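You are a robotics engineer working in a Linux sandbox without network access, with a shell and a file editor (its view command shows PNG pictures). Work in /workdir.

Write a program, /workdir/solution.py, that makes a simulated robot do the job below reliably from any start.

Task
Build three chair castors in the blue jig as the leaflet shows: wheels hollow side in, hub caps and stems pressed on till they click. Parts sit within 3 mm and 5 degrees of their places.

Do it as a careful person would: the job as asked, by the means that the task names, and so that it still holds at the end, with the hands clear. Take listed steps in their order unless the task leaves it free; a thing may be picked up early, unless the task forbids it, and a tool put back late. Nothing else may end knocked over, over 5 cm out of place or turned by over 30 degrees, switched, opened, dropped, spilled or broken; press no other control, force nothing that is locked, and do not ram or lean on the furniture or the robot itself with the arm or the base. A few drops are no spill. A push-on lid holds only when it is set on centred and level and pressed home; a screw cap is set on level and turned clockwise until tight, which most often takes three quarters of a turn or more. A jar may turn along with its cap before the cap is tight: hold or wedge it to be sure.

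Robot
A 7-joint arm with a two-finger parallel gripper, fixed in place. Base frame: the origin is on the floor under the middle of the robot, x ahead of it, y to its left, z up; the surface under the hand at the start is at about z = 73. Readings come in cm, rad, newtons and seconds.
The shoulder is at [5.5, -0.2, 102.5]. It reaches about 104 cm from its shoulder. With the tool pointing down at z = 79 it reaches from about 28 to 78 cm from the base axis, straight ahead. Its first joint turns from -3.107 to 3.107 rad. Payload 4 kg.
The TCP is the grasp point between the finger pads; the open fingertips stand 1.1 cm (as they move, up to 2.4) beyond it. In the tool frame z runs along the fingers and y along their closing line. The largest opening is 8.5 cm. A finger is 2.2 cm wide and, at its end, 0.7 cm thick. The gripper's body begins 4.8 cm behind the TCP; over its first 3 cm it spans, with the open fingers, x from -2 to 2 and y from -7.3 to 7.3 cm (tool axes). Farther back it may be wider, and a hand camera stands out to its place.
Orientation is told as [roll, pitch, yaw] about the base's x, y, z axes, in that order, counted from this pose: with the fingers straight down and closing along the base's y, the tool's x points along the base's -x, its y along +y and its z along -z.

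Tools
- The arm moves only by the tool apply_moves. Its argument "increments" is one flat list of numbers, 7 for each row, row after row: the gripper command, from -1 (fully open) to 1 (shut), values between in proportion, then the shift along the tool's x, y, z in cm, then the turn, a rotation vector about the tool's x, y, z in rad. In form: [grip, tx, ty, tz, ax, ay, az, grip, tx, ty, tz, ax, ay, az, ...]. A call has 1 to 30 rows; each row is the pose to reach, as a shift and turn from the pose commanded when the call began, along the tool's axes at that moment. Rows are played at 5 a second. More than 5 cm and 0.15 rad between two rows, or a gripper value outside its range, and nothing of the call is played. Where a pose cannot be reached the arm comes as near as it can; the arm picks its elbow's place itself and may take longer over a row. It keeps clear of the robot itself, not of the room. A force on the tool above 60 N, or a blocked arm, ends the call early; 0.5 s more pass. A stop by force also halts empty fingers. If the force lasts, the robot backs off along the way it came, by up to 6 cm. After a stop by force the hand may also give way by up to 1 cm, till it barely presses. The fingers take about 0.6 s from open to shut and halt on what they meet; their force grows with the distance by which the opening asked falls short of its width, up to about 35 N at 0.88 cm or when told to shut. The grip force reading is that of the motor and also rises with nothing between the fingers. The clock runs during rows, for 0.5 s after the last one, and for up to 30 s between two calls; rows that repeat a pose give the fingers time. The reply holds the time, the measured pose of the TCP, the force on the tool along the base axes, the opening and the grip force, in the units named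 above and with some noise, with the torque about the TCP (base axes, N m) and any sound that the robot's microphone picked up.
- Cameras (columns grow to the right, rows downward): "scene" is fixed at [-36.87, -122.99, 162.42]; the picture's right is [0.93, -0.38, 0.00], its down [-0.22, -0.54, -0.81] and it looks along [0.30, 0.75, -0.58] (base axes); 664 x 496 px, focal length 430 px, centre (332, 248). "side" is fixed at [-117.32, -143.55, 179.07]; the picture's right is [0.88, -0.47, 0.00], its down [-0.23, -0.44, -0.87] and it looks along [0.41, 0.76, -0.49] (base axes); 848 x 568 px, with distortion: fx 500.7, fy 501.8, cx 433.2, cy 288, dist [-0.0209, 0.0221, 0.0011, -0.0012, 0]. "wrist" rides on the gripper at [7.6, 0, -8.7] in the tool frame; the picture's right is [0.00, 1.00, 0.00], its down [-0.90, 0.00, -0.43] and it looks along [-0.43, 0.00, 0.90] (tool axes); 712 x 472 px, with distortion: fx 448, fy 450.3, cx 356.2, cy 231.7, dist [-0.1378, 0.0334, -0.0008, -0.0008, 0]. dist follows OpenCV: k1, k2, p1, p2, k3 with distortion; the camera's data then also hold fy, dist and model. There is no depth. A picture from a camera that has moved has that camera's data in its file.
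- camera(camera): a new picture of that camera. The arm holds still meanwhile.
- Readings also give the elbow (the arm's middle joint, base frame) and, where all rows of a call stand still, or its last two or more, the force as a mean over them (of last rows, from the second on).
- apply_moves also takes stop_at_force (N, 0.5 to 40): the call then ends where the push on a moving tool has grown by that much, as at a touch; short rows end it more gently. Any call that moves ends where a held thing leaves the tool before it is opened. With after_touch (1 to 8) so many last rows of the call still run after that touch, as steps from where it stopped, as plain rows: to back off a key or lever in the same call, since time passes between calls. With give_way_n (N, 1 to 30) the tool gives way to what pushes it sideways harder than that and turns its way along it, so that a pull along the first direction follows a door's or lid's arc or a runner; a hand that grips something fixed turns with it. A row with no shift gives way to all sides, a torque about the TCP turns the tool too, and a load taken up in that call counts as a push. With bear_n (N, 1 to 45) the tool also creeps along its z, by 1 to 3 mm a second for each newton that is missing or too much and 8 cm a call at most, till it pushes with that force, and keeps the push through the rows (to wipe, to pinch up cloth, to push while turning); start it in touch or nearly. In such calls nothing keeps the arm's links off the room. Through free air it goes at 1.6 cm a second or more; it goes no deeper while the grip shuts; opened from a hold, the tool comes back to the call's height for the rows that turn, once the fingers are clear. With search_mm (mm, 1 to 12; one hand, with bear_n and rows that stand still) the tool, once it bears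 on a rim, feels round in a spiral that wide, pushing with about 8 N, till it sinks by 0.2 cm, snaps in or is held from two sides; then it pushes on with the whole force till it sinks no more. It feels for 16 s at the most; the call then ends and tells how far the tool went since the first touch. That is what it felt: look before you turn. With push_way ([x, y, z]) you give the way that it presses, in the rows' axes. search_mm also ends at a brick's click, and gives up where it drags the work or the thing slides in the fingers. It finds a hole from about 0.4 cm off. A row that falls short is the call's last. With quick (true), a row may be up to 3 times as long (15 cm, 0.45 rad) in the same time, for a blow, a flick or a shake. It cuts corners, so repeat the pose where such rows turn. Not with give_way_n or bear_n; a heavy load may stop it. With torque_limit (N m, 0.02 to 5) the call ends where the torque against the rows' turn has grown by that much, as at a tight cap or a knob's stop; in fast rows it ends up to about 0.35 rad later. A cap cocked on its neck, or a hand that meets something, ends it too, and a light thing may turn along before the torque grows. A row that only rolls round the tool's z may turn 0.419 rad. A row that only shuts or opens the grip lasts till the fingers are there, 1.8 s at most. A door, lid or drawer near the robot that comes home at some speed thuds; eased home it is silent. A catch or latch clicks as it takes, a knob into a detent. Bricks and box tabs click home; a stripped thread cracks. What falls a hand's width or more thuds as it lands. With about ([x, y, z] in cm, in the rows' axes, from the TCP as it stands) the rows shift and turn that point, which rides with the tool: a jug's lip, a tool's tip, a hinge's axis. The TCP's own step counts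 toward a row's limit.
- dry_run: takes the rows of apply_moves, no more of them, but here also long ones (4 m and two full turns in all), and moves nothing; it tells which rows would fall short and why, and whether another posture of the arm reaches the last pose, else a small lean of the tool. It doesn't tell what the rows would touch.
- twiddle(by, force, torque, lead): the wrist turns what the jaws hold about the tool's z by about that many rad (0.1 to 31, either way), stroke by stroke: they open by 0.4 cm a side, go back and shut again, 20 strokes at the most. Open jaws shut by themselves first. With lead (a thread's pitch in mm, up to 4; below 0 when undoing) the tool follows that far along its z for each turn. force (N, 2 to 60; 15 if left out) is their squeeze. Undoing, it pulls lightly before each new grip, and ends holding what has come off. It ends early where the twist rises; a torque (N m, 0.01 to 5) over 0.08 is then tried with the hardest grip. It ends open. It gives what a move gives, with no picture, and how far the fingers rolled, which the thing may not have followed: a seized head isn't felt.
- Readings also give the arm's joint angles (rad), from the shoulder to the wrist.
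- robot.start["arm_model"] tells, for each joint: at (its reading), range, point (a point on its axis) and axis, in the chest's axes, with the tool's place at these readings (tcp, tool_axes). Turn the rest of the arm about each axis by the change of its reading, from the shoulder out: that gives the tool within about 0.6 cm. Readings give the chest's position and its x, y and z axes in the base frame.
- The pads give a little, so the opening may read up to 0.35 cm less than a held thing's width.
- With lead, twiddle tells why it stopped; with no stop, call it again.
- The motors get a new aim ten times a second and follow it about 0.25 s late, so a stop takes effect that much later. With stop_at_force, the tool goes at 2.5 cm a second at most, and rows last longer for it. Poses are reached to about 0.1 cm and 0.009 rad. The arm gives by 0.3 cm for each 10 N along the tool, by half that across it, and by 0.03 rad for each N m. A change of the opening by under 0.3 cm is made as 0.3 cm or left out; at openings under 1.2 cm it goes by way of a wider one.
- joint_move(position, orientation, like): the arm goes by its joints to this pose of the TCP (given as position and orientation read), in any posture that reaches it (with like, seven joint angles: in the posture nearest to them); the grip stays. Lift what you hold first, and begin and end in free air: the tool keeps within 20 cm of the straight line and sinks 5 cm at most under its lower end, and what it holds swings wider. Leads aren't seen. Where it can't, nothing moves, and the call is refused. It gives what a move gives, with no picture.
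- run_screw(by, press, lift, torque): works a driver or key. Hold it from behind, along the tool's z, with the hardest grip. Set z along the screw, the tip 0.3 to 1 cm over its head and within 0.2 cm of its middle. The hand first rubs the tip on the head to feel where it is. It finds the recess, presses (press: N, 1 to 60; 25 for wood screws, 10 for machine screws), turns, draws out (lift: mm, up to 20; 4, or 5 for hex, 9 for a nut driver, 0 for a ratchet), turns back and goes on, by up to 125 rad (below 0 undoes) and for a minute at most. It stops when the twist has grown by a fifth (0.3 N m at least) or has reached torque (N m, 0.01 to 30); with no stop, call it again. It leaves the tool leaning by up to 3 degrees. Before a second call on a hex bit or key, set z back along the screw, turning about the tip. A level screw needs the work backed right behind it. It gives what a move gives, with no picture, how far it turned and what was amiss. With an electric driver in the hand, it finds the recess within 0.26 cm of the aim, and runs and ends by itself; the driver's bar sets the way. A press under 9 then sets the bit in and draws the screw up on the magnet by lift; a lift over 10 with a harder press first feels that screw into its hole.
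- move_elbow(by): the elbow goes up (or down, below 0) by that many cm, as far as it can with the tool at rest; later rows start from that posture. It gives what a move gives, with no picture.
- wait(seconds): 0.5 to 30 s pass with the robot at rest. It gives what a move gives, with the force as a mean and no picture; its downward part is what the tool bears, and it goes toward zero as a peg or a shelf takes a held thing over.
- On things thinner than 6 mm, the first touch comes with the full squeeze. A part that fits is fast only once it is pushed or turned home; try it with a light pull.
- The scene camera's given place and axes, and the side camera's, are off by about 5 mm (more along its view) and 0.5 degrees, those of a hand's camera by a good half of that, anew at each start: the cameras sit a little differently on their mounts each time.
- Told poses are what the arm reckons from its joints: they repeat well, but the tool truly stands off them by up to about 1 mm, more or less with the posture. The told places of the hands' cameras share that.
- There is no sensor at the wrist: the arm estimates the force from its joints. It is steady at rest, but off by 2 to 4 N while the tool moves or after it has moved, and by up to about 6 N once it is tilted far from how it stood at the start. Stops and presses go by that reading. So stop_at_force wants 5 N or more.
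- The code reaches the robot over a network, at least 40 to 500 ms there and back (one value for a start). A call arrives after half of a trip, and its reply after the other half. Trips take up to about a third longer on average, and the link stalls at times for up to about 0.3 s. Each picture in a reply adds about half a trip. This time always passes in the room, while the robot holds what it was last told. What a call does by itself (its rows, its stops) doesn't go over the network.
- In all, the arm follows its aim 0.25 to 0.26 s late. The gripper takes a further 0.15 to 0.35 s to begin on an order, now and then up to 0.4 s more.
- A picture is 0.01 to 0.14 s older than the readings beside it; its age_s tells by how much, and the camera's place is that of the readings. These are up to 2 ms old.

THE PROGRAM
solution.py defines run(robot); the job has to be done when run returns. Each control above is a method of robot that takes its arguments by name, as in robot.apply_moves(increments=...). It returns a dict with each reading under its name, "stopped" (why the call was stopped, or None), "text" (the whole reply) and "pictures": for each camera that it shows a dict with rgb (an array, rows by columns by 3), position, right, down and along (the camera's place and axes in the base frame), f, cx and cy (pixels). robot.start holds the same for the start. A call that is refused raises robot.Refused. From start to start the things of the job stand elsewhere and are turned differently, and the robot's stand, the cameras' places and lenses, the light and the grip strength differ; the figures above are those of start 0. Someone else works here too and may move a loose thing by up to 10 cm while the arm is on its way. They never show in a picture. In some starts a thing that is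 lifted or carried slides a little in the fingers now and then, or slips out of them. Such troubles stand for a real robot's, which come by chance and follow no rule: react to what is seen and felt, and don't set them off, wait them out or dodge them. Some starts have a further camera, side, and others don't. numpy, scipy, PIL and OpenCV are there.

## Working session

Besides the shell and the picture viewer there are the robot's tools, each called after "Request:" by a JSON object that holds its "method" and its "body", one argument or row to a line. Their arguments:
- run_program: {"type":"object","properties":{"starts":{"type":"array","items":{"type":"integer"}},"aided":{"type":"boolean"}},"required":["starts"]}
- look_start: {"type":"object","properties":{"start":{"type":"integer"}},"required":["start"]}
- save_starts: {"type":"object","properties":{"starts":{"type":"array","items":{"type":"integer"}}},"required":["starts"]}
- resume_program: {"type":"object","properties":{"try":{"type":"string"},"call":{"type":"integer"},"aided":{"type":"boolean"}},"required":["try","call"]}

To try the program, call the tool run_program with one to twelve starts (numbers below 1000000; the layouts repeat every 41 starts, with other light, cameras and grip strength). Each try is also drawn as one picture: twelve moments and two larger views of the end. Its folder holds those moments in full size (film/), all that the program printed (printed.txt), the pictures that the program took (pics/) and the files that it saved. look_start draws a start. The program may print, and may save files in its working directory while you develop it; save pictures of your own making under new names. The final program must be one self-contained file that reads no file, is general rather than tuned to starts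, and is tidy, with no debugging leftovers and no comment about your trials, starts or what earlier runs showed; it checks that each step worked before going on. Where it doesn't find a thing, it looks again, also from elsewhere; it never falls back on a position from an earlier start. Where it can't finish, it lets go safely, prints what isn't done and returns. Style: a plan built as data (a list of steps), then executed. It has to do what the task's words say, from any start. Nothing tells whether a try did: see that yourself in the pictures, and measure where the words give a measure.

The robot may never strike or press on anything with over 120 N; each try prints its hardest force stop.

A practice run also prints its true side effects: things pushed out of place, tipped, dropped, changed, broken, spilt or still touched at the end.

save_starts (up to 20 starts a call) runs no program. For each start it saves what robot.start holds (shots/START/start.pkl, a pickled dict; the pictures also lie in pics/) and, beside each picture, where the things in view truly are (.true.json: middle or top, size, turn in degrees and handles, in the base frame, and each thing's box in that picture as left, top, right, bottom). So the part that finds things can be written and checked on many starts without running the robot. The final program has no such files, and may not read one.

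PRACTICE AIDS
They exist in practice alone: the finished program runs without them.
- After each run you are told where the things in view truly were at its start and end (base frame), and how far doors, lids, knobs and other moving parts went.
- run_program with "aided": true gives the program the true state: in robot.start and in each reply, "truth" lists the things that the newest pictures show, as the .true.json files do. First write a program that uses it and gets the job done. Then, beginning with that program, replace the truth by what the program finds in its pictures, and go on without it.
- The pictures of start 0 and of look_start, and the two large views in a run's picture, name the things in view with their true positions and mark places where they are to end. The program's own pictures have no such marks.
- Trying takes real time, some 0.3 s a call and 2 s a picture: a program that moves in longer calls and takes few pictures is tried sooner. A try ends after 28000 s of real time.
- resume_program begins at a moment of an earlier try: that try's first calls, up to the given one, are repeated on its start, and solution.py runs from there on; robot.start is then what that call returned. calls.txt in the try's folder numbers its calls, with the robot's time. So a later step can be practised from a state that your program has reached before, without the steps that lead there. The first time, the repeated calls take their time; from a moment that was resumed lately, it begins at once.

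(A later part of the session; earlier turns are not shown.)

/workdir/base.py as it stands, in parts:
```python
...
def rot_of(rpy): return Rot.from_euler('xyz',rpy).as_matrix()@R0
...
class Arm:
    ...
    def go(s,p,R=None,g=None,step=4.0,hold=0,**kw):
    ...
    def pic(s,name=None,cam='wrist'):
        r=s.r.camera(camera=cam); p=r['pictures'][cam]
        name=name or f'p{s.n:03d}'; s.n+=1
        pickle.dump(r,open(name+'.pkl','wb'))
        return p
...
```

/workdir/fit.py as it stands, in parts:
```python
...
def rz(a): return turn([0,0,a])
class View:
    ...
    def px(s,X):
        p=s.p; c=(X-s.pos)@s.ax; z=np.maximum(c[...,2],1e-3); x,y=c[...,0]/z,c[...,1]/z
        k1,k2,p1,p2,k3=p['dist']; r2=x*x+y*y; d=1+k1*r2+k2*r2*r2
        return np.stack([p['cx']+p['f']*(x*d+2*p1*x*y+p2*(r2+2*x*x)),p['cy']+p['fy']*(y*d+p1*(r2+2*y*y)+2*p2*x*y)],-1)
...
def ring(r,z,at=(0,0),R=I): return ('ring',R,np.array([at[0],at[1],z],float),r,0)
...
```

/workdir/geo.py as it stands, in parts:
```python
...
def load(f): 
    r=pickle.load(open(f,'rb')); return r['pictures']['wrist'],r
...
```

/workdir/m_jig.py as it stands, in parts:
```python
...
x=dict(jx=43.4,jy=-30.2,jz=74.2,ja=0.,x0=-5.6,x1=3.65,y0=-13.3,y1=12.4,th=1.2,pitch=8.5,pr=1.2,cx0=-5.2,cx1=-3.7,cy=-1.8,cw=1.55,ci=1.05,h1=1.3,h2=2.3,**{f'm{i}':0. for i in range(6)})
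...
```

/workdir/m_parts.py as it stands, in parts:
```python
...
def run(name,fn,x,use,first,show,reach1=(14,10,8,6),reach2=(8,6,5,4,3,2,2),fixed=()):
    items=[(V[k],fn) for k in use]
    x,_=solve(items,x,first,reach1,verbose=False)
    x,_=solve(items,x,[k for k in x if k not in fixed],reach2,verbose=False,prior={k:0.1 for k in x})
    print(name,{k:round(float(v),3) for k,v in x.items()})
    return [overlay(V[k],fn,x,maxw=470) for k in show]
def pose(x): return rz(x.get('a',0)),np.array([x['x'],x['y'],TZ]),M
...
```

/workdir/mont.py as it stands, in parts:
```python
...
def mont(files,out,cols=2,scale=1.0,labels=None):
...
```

View /workdir/v/a.png

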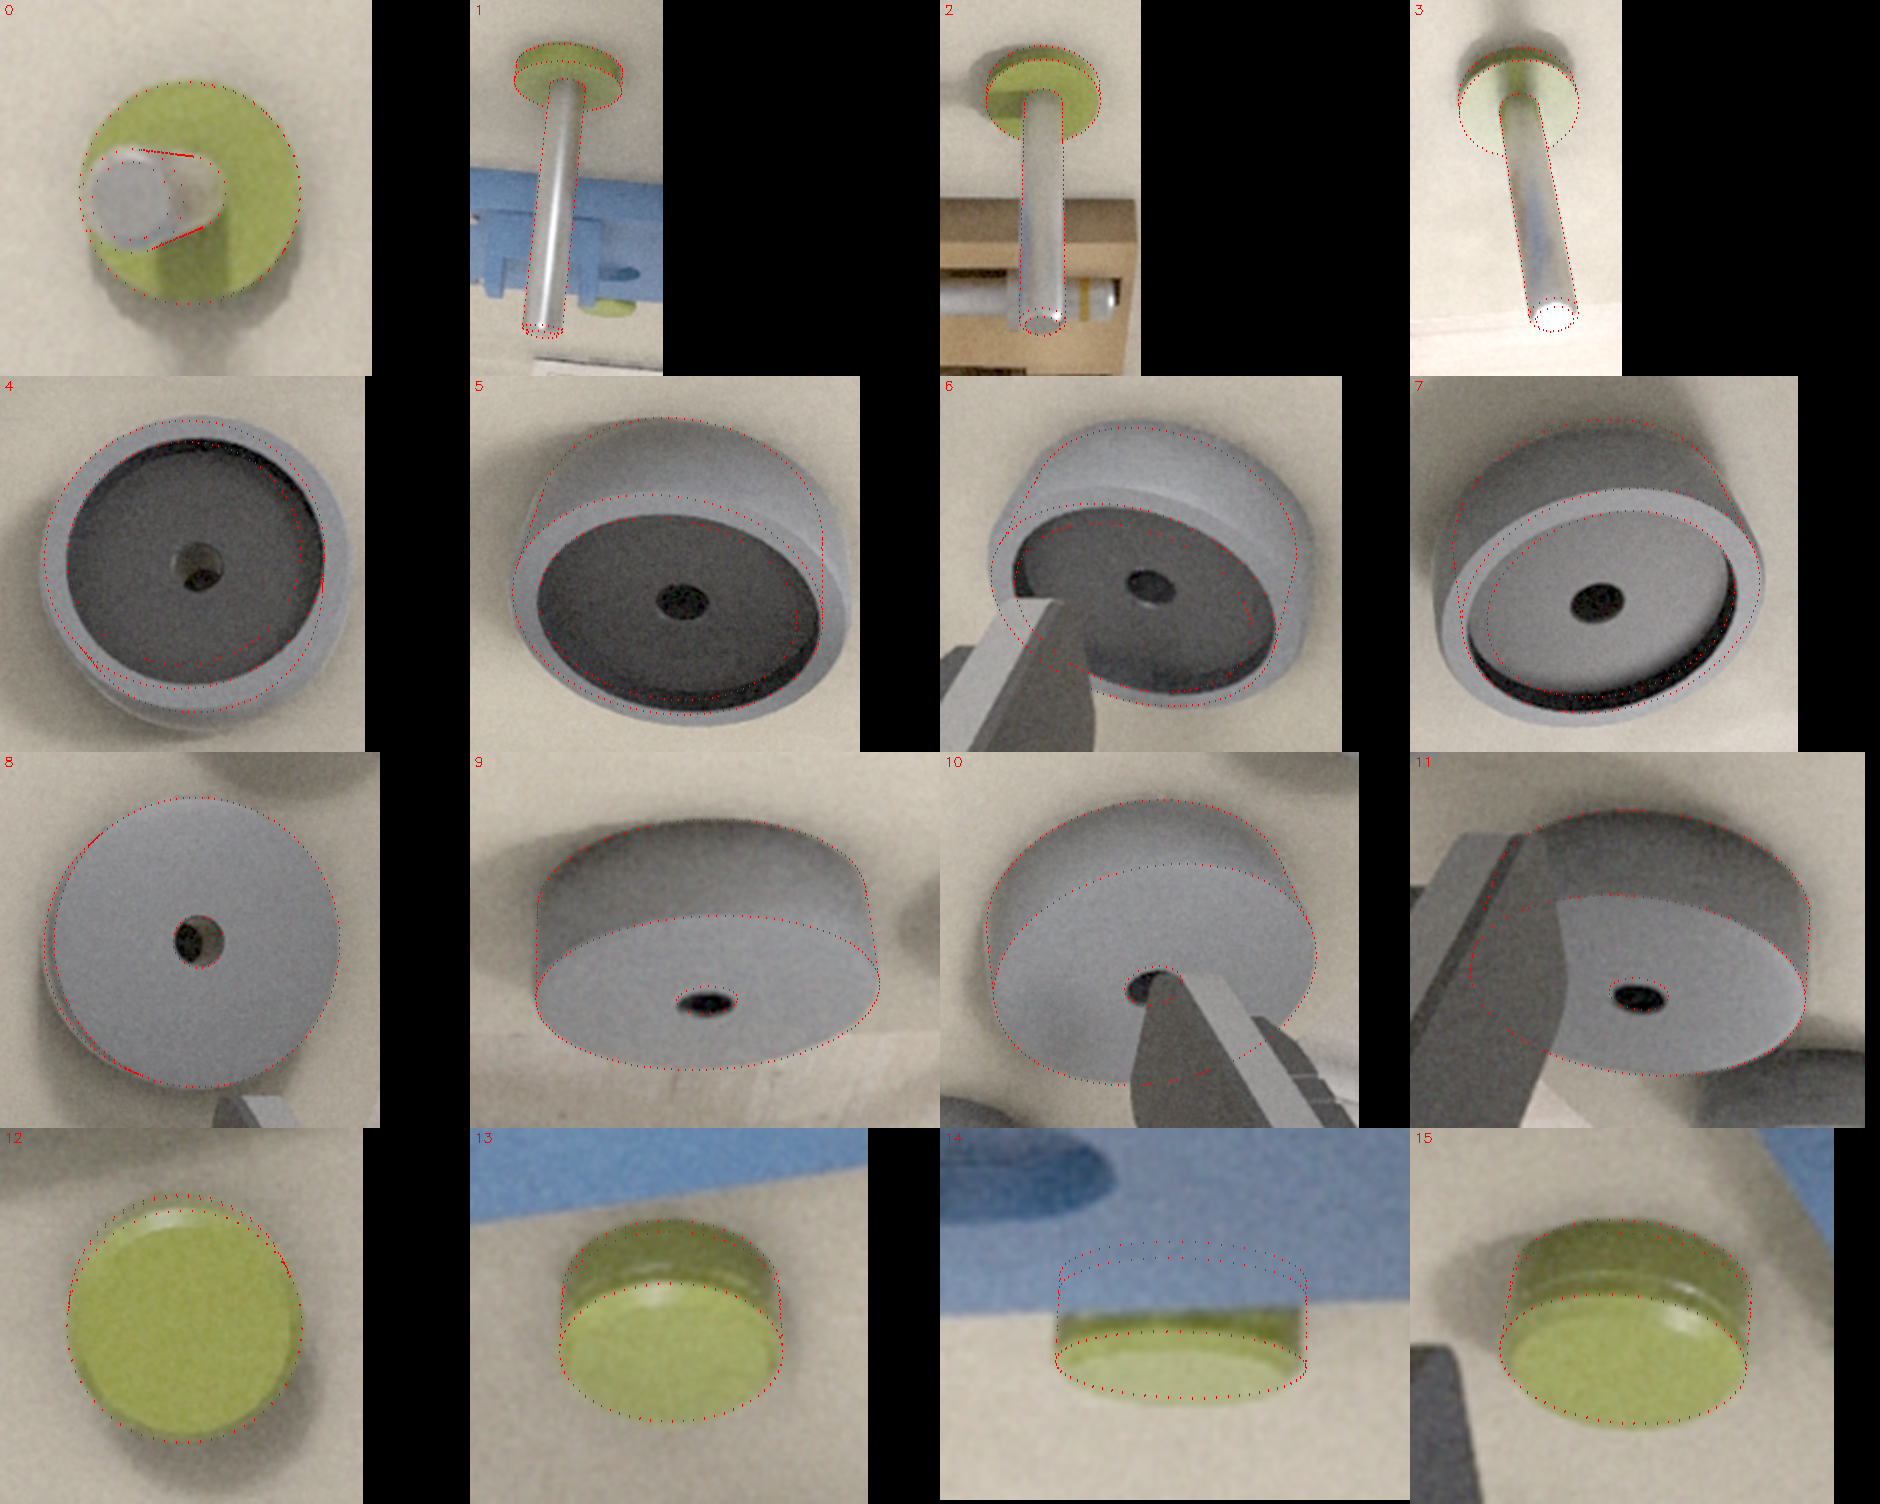

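```bash
cd /workdir; python3 - <<'E'
s=open('m_parts.py').read()
s=s[:s.index('ims=[]')]
open('m_common.py','w').write(s)
E
cat > m_parts2.py <<'E'
from m_common import *
ims=[]
def wheel(x): return [cyl(x['R'],x['z0'],x['h']),ring(x['Ri'],x['h']),ring(x['r'],x['hf'])],*pose(x)
def wheel(x): return [ring(x['R'],x['h']),ring(x['Ri'],x['h']),ring(x['r'],x['hf'])],*pose(x)
ims+=run('wheelup',wheel,dict(x=44.6,y=-12.3,z0=0.,R=2.67,h=1.7,Ri=2.2,r=.43,hf=1.3),['wheel_'+c for c in 'abcefgh'],['x','y'],['wheel_e','wheel_f','wheel_c','wheel_h'],reach1=(8,6),reach2=(5,4,3,2,2))
def wheeld(x): return [cyl(x['R'],x['z0'],x['h']),ring(x['r'],x['h2'])],*pose(x)
run('wheeldn',wheeld,dict(x=39.9,y=-2.3,z0=0.,R=2.65,h=1.7,h2=1.7,r=.43),['wheel_'+c for c in 'abcefgh'],['x','y'],['wheel_a','wheel_f','wheel_c','wheel_h'],reach1=(20,14,10,6),reach2=(5,4,3,2,2))
def body(x):
    m=[cyl(x['R'],x['d0'],x['d1']),cyl(x['rb'],x['d1'],x['hb']),ring(x['r'],x['hb']),box((x['x0'],x['x1']),(x['by']-x['bw'],x['by']+x['bw']),(x['b0'],x['b1']))]
    m+=[('ring',AX,np.array([-x['sz'],x['by'],x['x0']]),x['sr'],0)]
    return m,*pose(x)
ims+=run('body',body,dict(x=45.1,y=-46.8,a=0.,R=2.25,d0=.4,d1=1.8,rb=.8,hb=2.2,r=.42,x0=-5.1,x1=-2.9,by=-1.9,bw=1.,b0=0.,b1=2.1,sz=1.1,sr=.5),['body_'+c for c in 'abcdefgh']+['top','top2'],['x','y','a'],['body_b','body_c','body_d','body_f'],reach2=(10,8,6,5,4,3,2,2))
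def stem(x):
    at=(-x['z'],0)
    return [cyl(x['r1'],0,x['l1'],at,AX),cyl(x['R'],-x['t'],0,at,AX),cyl(x['r2'],-x['l2'],-x['t'],at,AX)],*pose(x)
ims+=run('stem',stem,dict(x=31.95,y=-30.55,a=0.,z=1.6,r1=.48,l1=1.9,R=.8,t=.3,r2=.55,l2=2.6),['stem_'+c for c in 'abcdefgh'],['x','y','a','z'],['stem_b','stem_e','stem_f','stem_h'],reach1=(8,6,4),reach2=(5,4,3,2,2))
def tray(x):
    m=[box((x['x0'],x['x1']),(-x['w'],x['w']),(x['z0'],x['h']))]
    for k in (-1,0,1):
        y=k*x['p']
        m+=[box((x['a0'],x['a1']),(y-x['aw'],y+x['aw']),(x['h'],x['h']+.001)),box((x['b0'],x['a0']),(y-x['bw'],y+x['bw']),(x['h'],x['h']+.001))]
    return m,rz(x['a']),np.array([31.95,x['y'],TZ]),M
ims+=run('tray',tray,dict(y=-30.55,a=0.,x0=-3.1,x1=2.9,w=6.4,z0=0.,h=1.4,p=4.5,a0=-.4,a1=2.4,aw=.95,b0=-2.7,bw=.65),['stem_'+c for c in 'abcdefgh']+['axle_f','axle_h'],['y','a','h'],['stem_a','stem_e','stem_f','stem_h'],reach1=(8,6,4),reach2=(8,6,5,4,3,2,2))
mont.mont(ims,'v/a.png',4)
E
time python3 m_parts2.py
```

```text
wheelup {'x': 44.368, 'y': -12.345, 'z0': 0.0, 'R': 2.648, 'h': 1.735, 'Ri': 2.221, 'r': 0.416, 'hf': 1.246}
wheeldn {'x': 39.794, 'y': -2.098, 'z0': 0.032, 'R': 2.687, 'h': 1.637, 'h2': 1.78, 'r': 0.463}
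body {'x': 45.37, 'y': -46.783, 'a': 0.023, 'R': 2.376, 'd0': 0.463, 'd1': 1.594, 'rb': 0.889, 'hb': 2.075, 'r': 0.404, 'x0': -5.244, 'x1': -2.982, 'by': -1.9, 'bw': 1.026, 'b0': 0.065, 'b1': 2.073, 'sz': 1.059, 'sr': 0.465}
stem {'x': 32.092, 'y': -30.43, 'a': 0.017, 'z': 1.619, 'r1': 0.459, 'l1': 1.772, 'R': 0.806, 't': 0.337, 'r2': 0.595, 'l2': 2.517}
tray {'y': -30.509, 'a': 0.0, 'x0': -2.904, 'x1': 2.857, 'w': 6.378, 'z0': 0.014, 'h': 1.398, 'p': 4.494, 'a0': -0.19, 'a1': 2.621, 'aw': 0.952, 'b0': -2.611, 'bw': 0.596}
real	0m5.677s
user	0m5.655s
sys	0m0.212s
```

View /workdir/v/a.png

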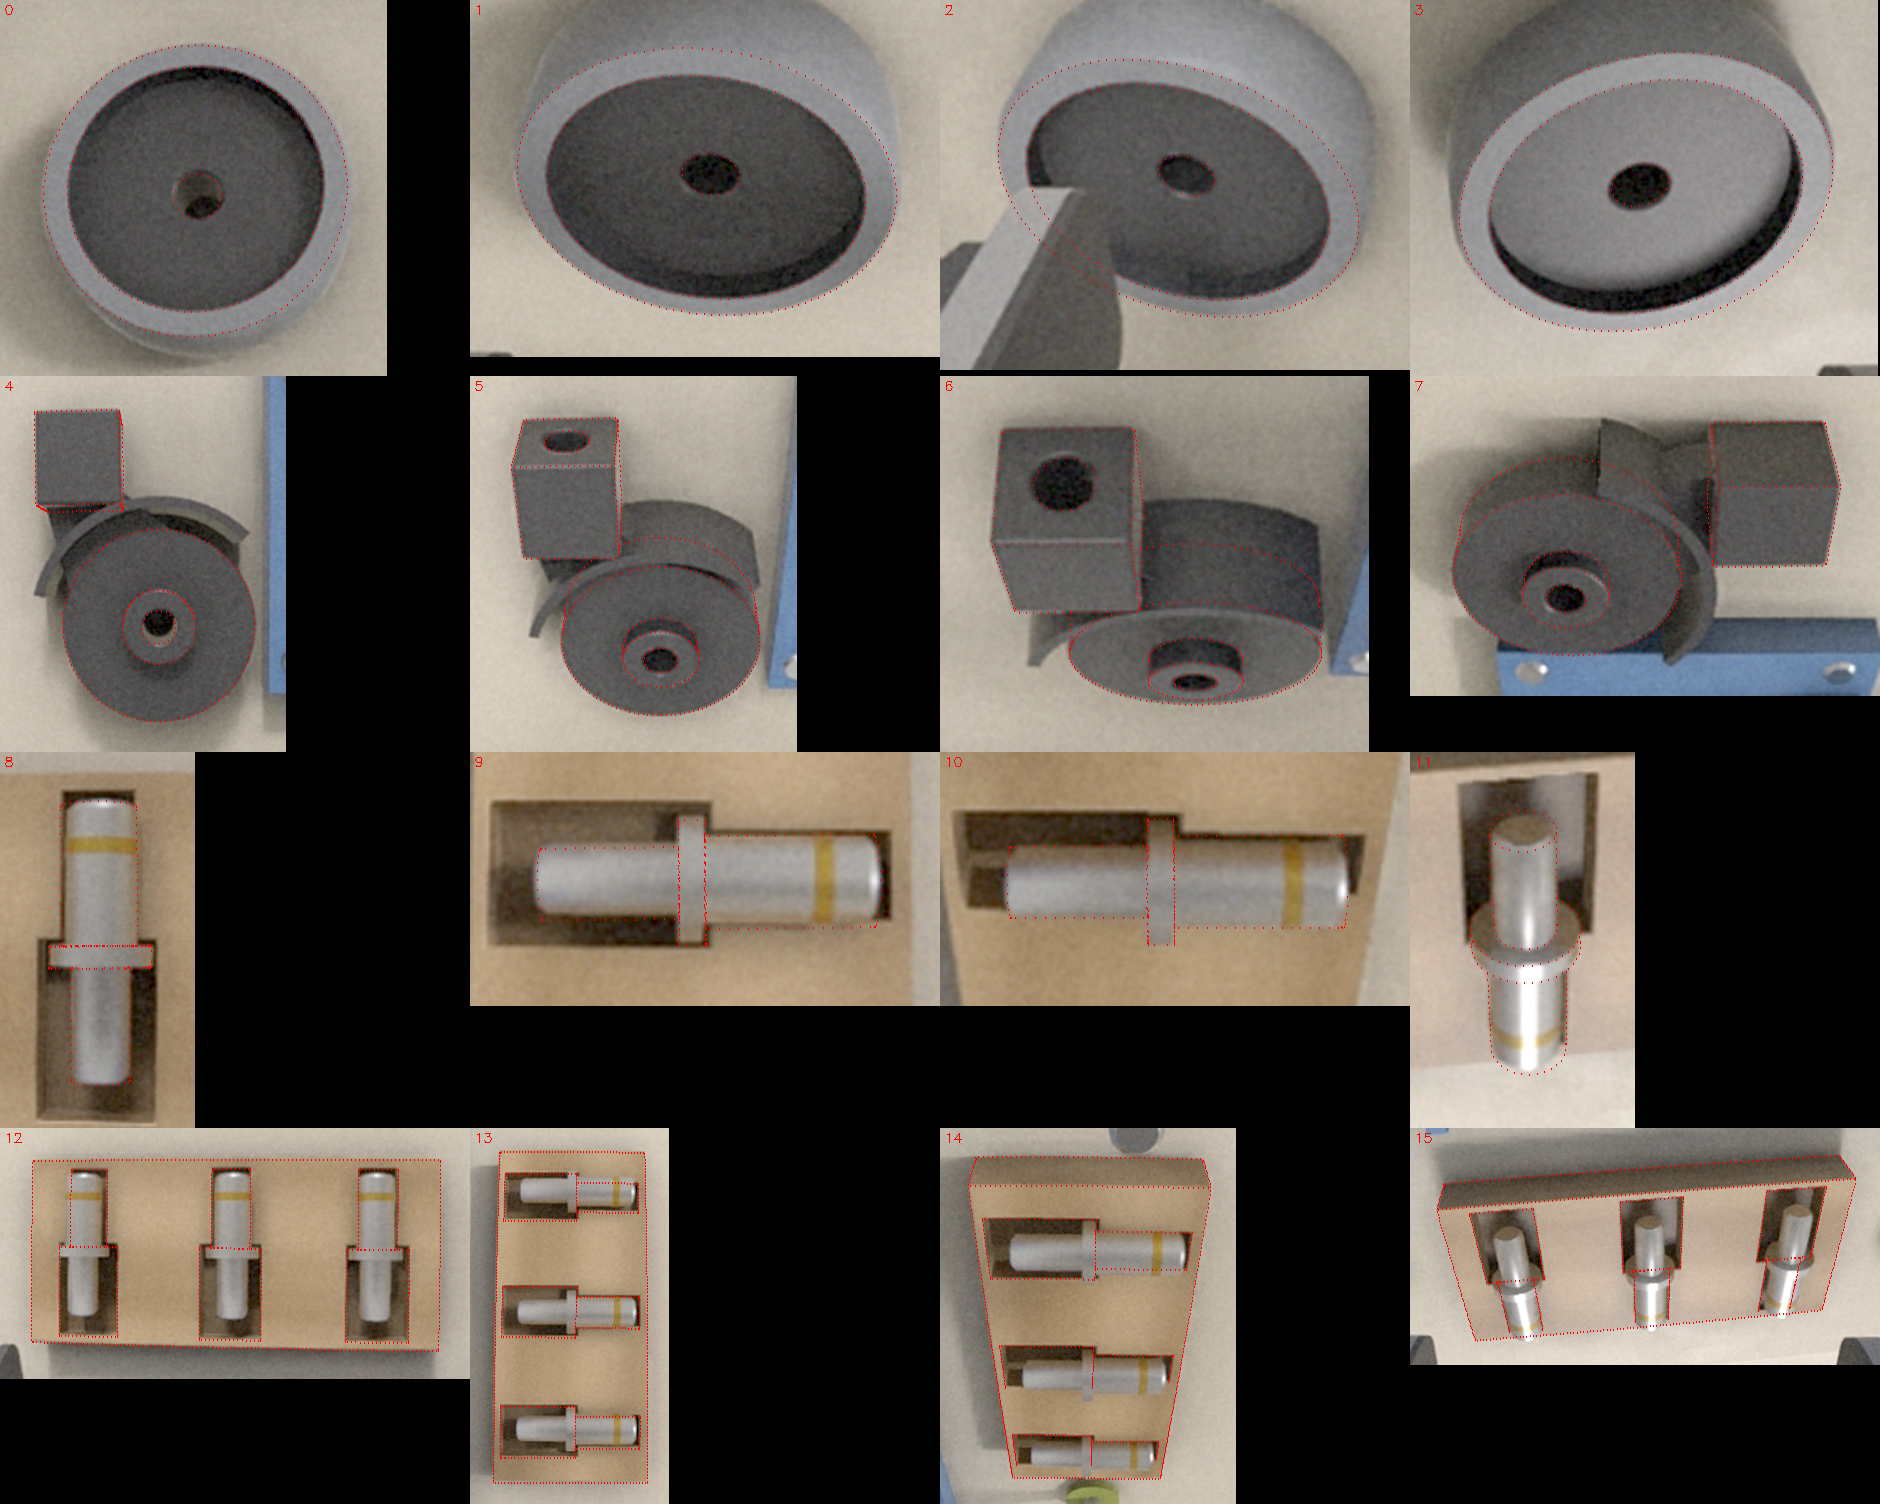

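```bash
cd /workdir; cat > t_jig.py <<'E'
from fit import *; import pickle,mont
def ortho(v,z,c,half,res):
    g=np.arange(-half,half,res); X,Y=np.meshgrid(c[0]+g,c[1]+g); P=np.stack([X,Y,0*X+z],-1)
    uv=v.px(P).astype(np.float32); cc=(P-v.pos)@v.ax
    uv[cc[...,2]<0.8*np.hypot(cc[...,0],cc[...,1])]=-9
    return cv2.remap(v.rgb,uv[...,0],uv[...,1],cv2.INTER_LINEAR)
ims=[]
for s in range(20):
    d=pickle.load(open(f'shots/{s}/start.pkl','rb')); out=[]
    for cam,p in d['pictures'].items():
        p.setdefault('dist',np.zeros(5)); p.setdefault('fy',p['f'])
        v=View(p); o=ortho(v,74.3,(0,0),80,0.4); f=o.astype(np.float32)+8
        m=((f[...,2]/f[...,0]>1.35)&(f[...,2]>f[...,1]*1.08)).astype(np.uint8)
        n,lab,st,ce=cv2.connectedComponentsWithStats(m)
        for i in range(1,n):
            if st[i,4]*.16>40:
                (cx,cy),(w,h),a=cv2.minAreaRect(np.argwhere(lab==i)[:,::-1].astype(np.float32))
                if w>h: w,h,a=h,w,a-90
                out.append((cam,round(cx*.4-80),round(cy*.4-80),round(w*.4),round(h*.4),round((a+90)%180-90)))
        if cam=='scene': ims.append(o[::-1,150:,::-1][125:400])
    print(s,out)
mont.mont(ims,'v/a.png',7,1.05)
E
python3 t_jig.py
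```

```text
0 [('scene', 43, -33, 9, 26, 0), ('wrist', 42, -31, 10, 26, 0), ('side', 41, -32, 10, 26, 0)]
1 [('scene', 56, -73, 8, 22, -82), ('scene', 62, -61, 3, 22, -71), ('scene', 29, -50, 11, 28, -45), ('wrist', 33, -48, 10, 26, -45), ('side', 32, -48, 9, 28, -45)]
2 [('scene', 23, -60, 9, 28, -45), ('wrist', 24, -57, 10, 21, -45), ('side', 21, -56, 11, 25, -45)]
3 [('scene', 41, -25, 9, 27, 0), ('wrist', 41, -31, 8, 17, 0), ('side', 42, -21, 11, 43, -8)]
4 [('scene', 33, -46, 9, 26, -44), ('wrist', 28, -53, 10, 13, -45), ('side', 32, -46, 10, 35, -45)]
5 [('scene', 25, -56, 9, 26, -45), ('wrist', 26, -55, 10, 26, -45), ('side', 24, -55, 9, 25, -45)]
6 [('scene', 57, -21, 9, 26, 0), ('wrist', 57, -13, 9, 10, 0), ('side', 57, -24, 10, 25, 0)]
7 [('scene', 58, -20, 9, 26, 0), ('wrist', 57, -21, 9, 25, 0), ('side', 57, -21, 9, 26, 0)]
8 [('scene', 48, -15, 10, 27, 0), ('wrist', 47, -16, 9, 26, 0), ('side', 48, -16, 11, 26, 0)]
9 [('scene', 25, -41, 10, 28, -45), ('wrist', 26, -41, 10, 26, -45), ('side', 26, -39, 10, 26, -45)]
10 [('scene', 50, -26, 11, 38, 0), ('wrist', 52, -29, 10, 20, 0), ('side', 51, -27, 9, 26, 0)]
11 [('scene', 47, -29, 9, 26, 0), ('wrist', 48, -18, 8, 10, 0), ('side', 47, -25, 9, 25, 0)]
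12 [('scene', 38, -52, 10, 26, -45), ('wrist', 38, -49, 9, 20, -45), ('side', 36, -52, 10, 26, -45)]
13 [('scene', 28, -51, 9, 26, -46), ('wrist', 30, -51, 10, 23, -45), ('side', 30, -50, 10, 30, -45)]
14 [('scene', 53, -71, 7, 16, 84), ('scene', 30, -47, 12, 29, -49), ('wrist', 26, -48, 9, 25, -45), ('side', 26, -47, 10, 27, -45)]
15 [('scene', 46, -14, 9, 27, 0), ('wrist', 47, -16, 9, 26, 0), ('wrist', 74, -18, 6, 14, 0), ('side', 49, -15, 12, 27, 0)]
16 [('scene', 55, -20, 10, 27, 1), ('wrist', 57, -25, 10, 17, 0), ('side', 59, -20, 10, 26, 0)]
17 [('scene', 46, -26, 9, 26, 0), ('wrist', 47, -26, 10, 26, 0), ('side', 48, -27, 9, 24, -1)]
18 [('scene', 43, -31, 10, 27, 0), ('wrist', 42, -31, 10, 25, 0), ('side', 42, -31, 12, 26, 1)]
19 [('scene', 22, -44, 9, 26, -45), ('wrist', 25, -43, 9, 17, -45), ('side', 23, -45, 9, 26, -45)]
```

View /workdir/v/a.png

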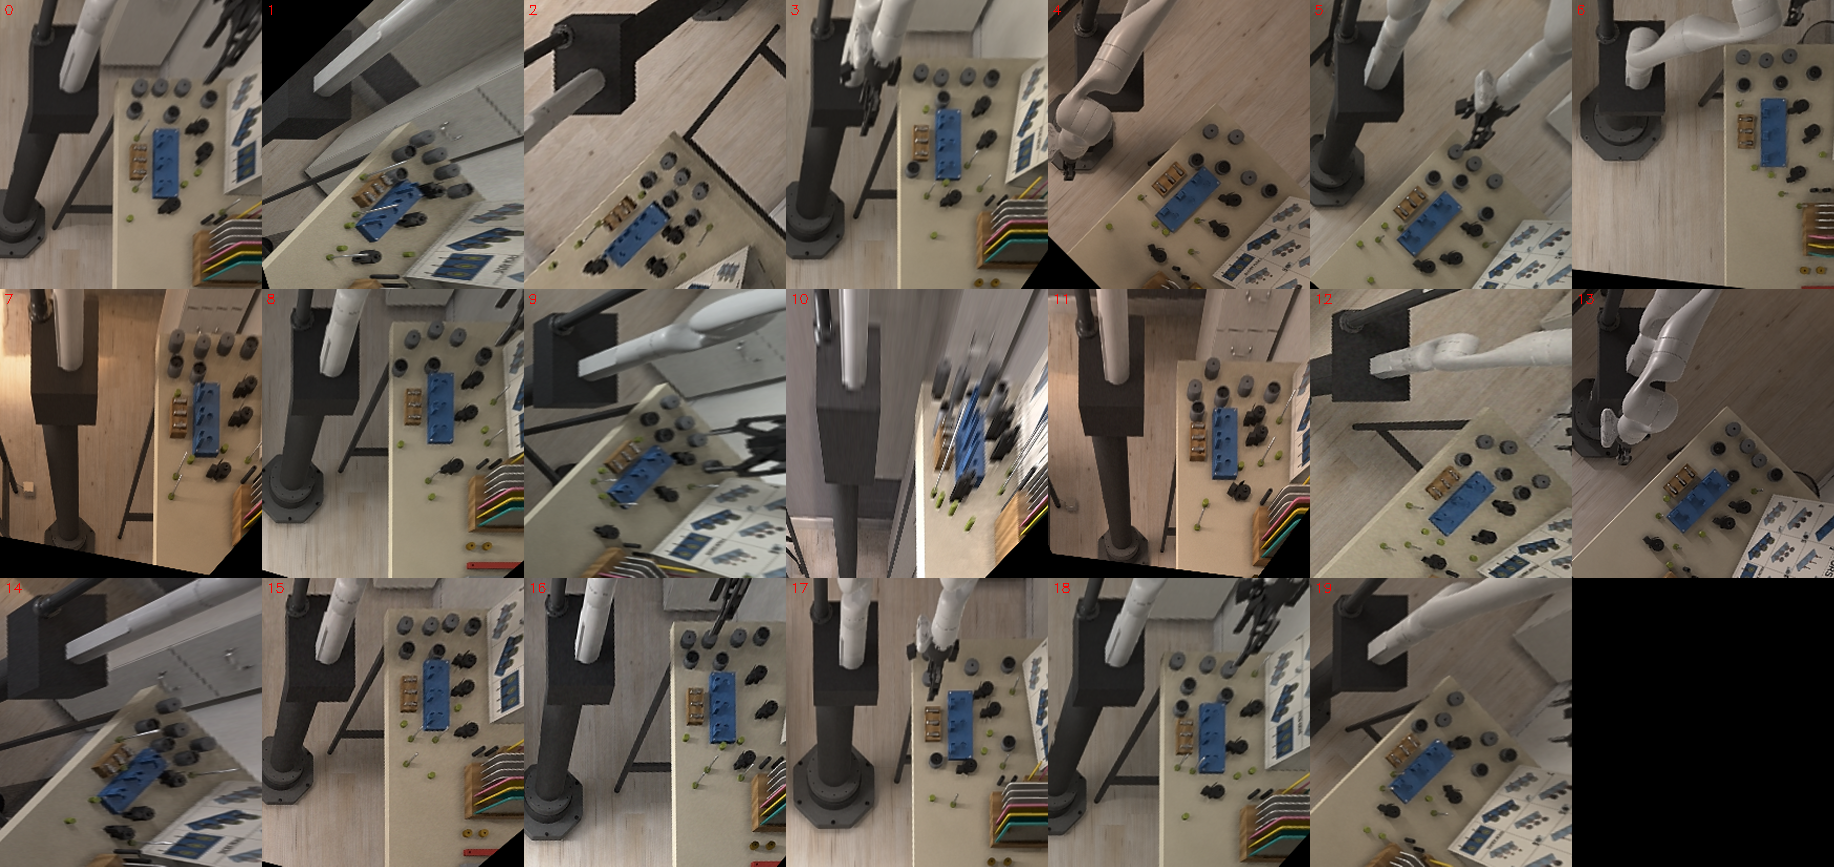

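```bash
cd /workdir; mkdir -p src; cat > src/00_head.py <<'E'
"""Builds three chair castors in the blue jig, in the order of the leaflet.

Parts are found by their outlines in the hand camera's pictures. Lengths are
in cm, angles in rad, forces in N.
"""
from collections import namedtuple
from dataclasses import dataclass

import cv2
import numpy as np
from scipy.spatial.transform import Rotation

PI = np.pi
UP = np.array([0.0, 0.0, 1.0])


# ---------------------------------------------------------------- geometry

def turn(vector):
    return Rotation.from_rotvec(vector).as_matrix()


def turn_between(a, b):
    """The rotation vector, in the axes a, that takes a to b."""
    return Rotation.from_matrix(a.T @ b).as_rotvec()


def wrap(angle):
    return (angle + PI) % (2 * PI) - PI


def gap(a, b):
    """Distance between two places, seen from above."""
    return float(np.hypot(a[0] - b[0], a[1] - b[1]))


def bearing(vector):
    return float(np.arctan2(vector[1], vector[0]))


@dataclass
class Pose:
    at: np.ndarray
    axes: np.ndarray

    @staticmethod
    def level(at, yaw=0.0):
        return Pose(np.array(at, float), turn(yaw * UP))

    @property
    def yaw(self):
        return bearing(self.axes[:, 0])

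    @property
    def lean(self):
        return float(np.arccos(np.clip(self.axes[2, 2], -1, 1)))

    def __call__(self, points):
        return np.asarray(points, float) @ self.axes.T + self.at

    def __matmul__(self, other):
        return Pose(self(other.at), self.axes @ other.axes)

    def inverse(self):
        return Pose(-self.axes.T @ self.at, self.axes.T)

    def shifted(self, by):
        return Pose(self.at + by, self.axes)

    def nudged(self, step):
        """Shifted by step[:3] and turned by step[3:], both in the outer axes."""
        return Pose(self.at + step[:3], turn(step[3:6]) @ self.axes)


FINGERS_DOWN = np.diag([-1.0, 1.0, -1.0])


def hand_down(at, yaw):
    """A tool pose with the fingers straight down; the camera looks toward yaw."""
    return Pose(np.array(at, float), turn(yaw * UP) @ FINGERS_DOWN)


E
cat > probe.py <<'E'
def run(robot):
    import sys
    st=robot.start
    best=None
    for cam,p in st['pictures'].items():
        p=dict(p); p.setdefault('dist',np.zeros(5)); p.setdefault('fy',p['f'])
        v=View(p); g=np.arange(-80,80,.4); X,Y=np.meshgrid(g,g); P=np.stack([X,Y,0*X+74.3],-1)
        uv=v.px(P).astype(np.float32); cc=(P-v.pos)@v.ax; uv[cc[...,2]<0.8*np.hypot(cc[...,0],cc[...,1])]=-9
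        f=cv2.remap(v.rgb,uv[...,0],uv[...,1],cv2.INTER_LINEAR).astype(np.float32)+8
        m=((f[...,2]/f[...,0]>1.35)&(f[...,2]>f[...,1]*1.08)).astype(np.uint8)
        n,lab,s,ce=cv2.connectedComponentsWithStats(m)
        for i in range(1,n):
            if s[i,4]*.16>40:
                (cx,cy),(w,h),a=cv2.minAreaRect(np.argwhere(lab==i)[:,::-1].astype(np.float32))
                if w>h: w,h,a=h,w,a-90
                c=abs(w*.4-9.3)+abs(h*.4-26)-(2 if cam=='wrist' else 0)
                if best is None or c<best[0]: best=(c,np.array([cx*.4-80,cy*.4-80]),np.radians((a+90)%180-90))
    _,c,ja=best; print(best)
    a=Arm(robot)
    def rel(p,yaw): return (yaw-np.arctan2(p[1],p[0]-6)-np.pi+np.pi)%(2*np.pi)-np.pi
    def trav(p,yaw):
        p=np.array(p,float); p0=a.p.copy(); y0=np.arctan2(-a.R[1,0],-a.R[0,0]); r0=rel(p0,y0); r1=rel(p,yaw)
        q7=a.last['joint angles'][6]
        if abs(r0-q7)>np.pi: r0+=2*np.pi*np.sign(q7)
        n=int(np.ceil(abs(r1-r0)/2.0))+0 or 1
        for k in range(1,n+1):
            q=p0+(p-p0)*k/n; r=r0+(r1-r0)*k/n
            a.go(q,rot_of([0,0,r+np.pi+np.arctan2(q[1],q[0]-6)]),hold=1 if k==n else 0)
        L=a.last; print(np.round(np.array(L['position'])-p,2),np.round(Rot.from_matrix(rot_of(L['orientation'])@a.R.T).as_rotvec(),3),round(r1,2),L['joint angles'],L['wrist_force'])
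    def look(t,h,yaw,name,back=0.3):
        t=np.array([*(c+rz(ja)[:2,:2]@t),73.2]); d=np.array([np.cos(yaw),np.sin(yaw),0])
        trav(t-d*(h*back-7.6)+[0,0,h-8.8],yaw); p=a.pic(name)
    a.go(a.p+[0,0,max(0,104-a.p[2])])
    look([0,0],40,ja+np.pi,'j0',0.2)
    look([0,0],22,ja+np.pi,'j1')
    look([0,0],24,ja+np.pi/2,'j2')
    look([0,0],24,ja-np.pi/2,'j3')
    look([0,0],22,ja+0.25*0+(0 if abs(rel([*c,0],ja))<2.8 else 0.4),'j4')
    for k,t in enumerate(([2,-22],[2,22])):
        look(t,40,ja+np.pi,f's{k}',0.2)
    look([-6,-22],22,ja+np.pi,'f0')
    for k in range(2):
        r=robot.wait(seconds=0.5); print(r['position'],r['orientation'],r['gripper_width'],a.pic('w')['position'])
    for k,g in enumerate((-.4,0.3,0.8)):
        r=a.go(a.p,g=g,hold=4); print(g,r['gripper_width'],r['position'],r['orientation']); a.pic(f'f{k+1}')
E
cat base.py fit.py probe.py > solution.py
```

```text
(no output)
```

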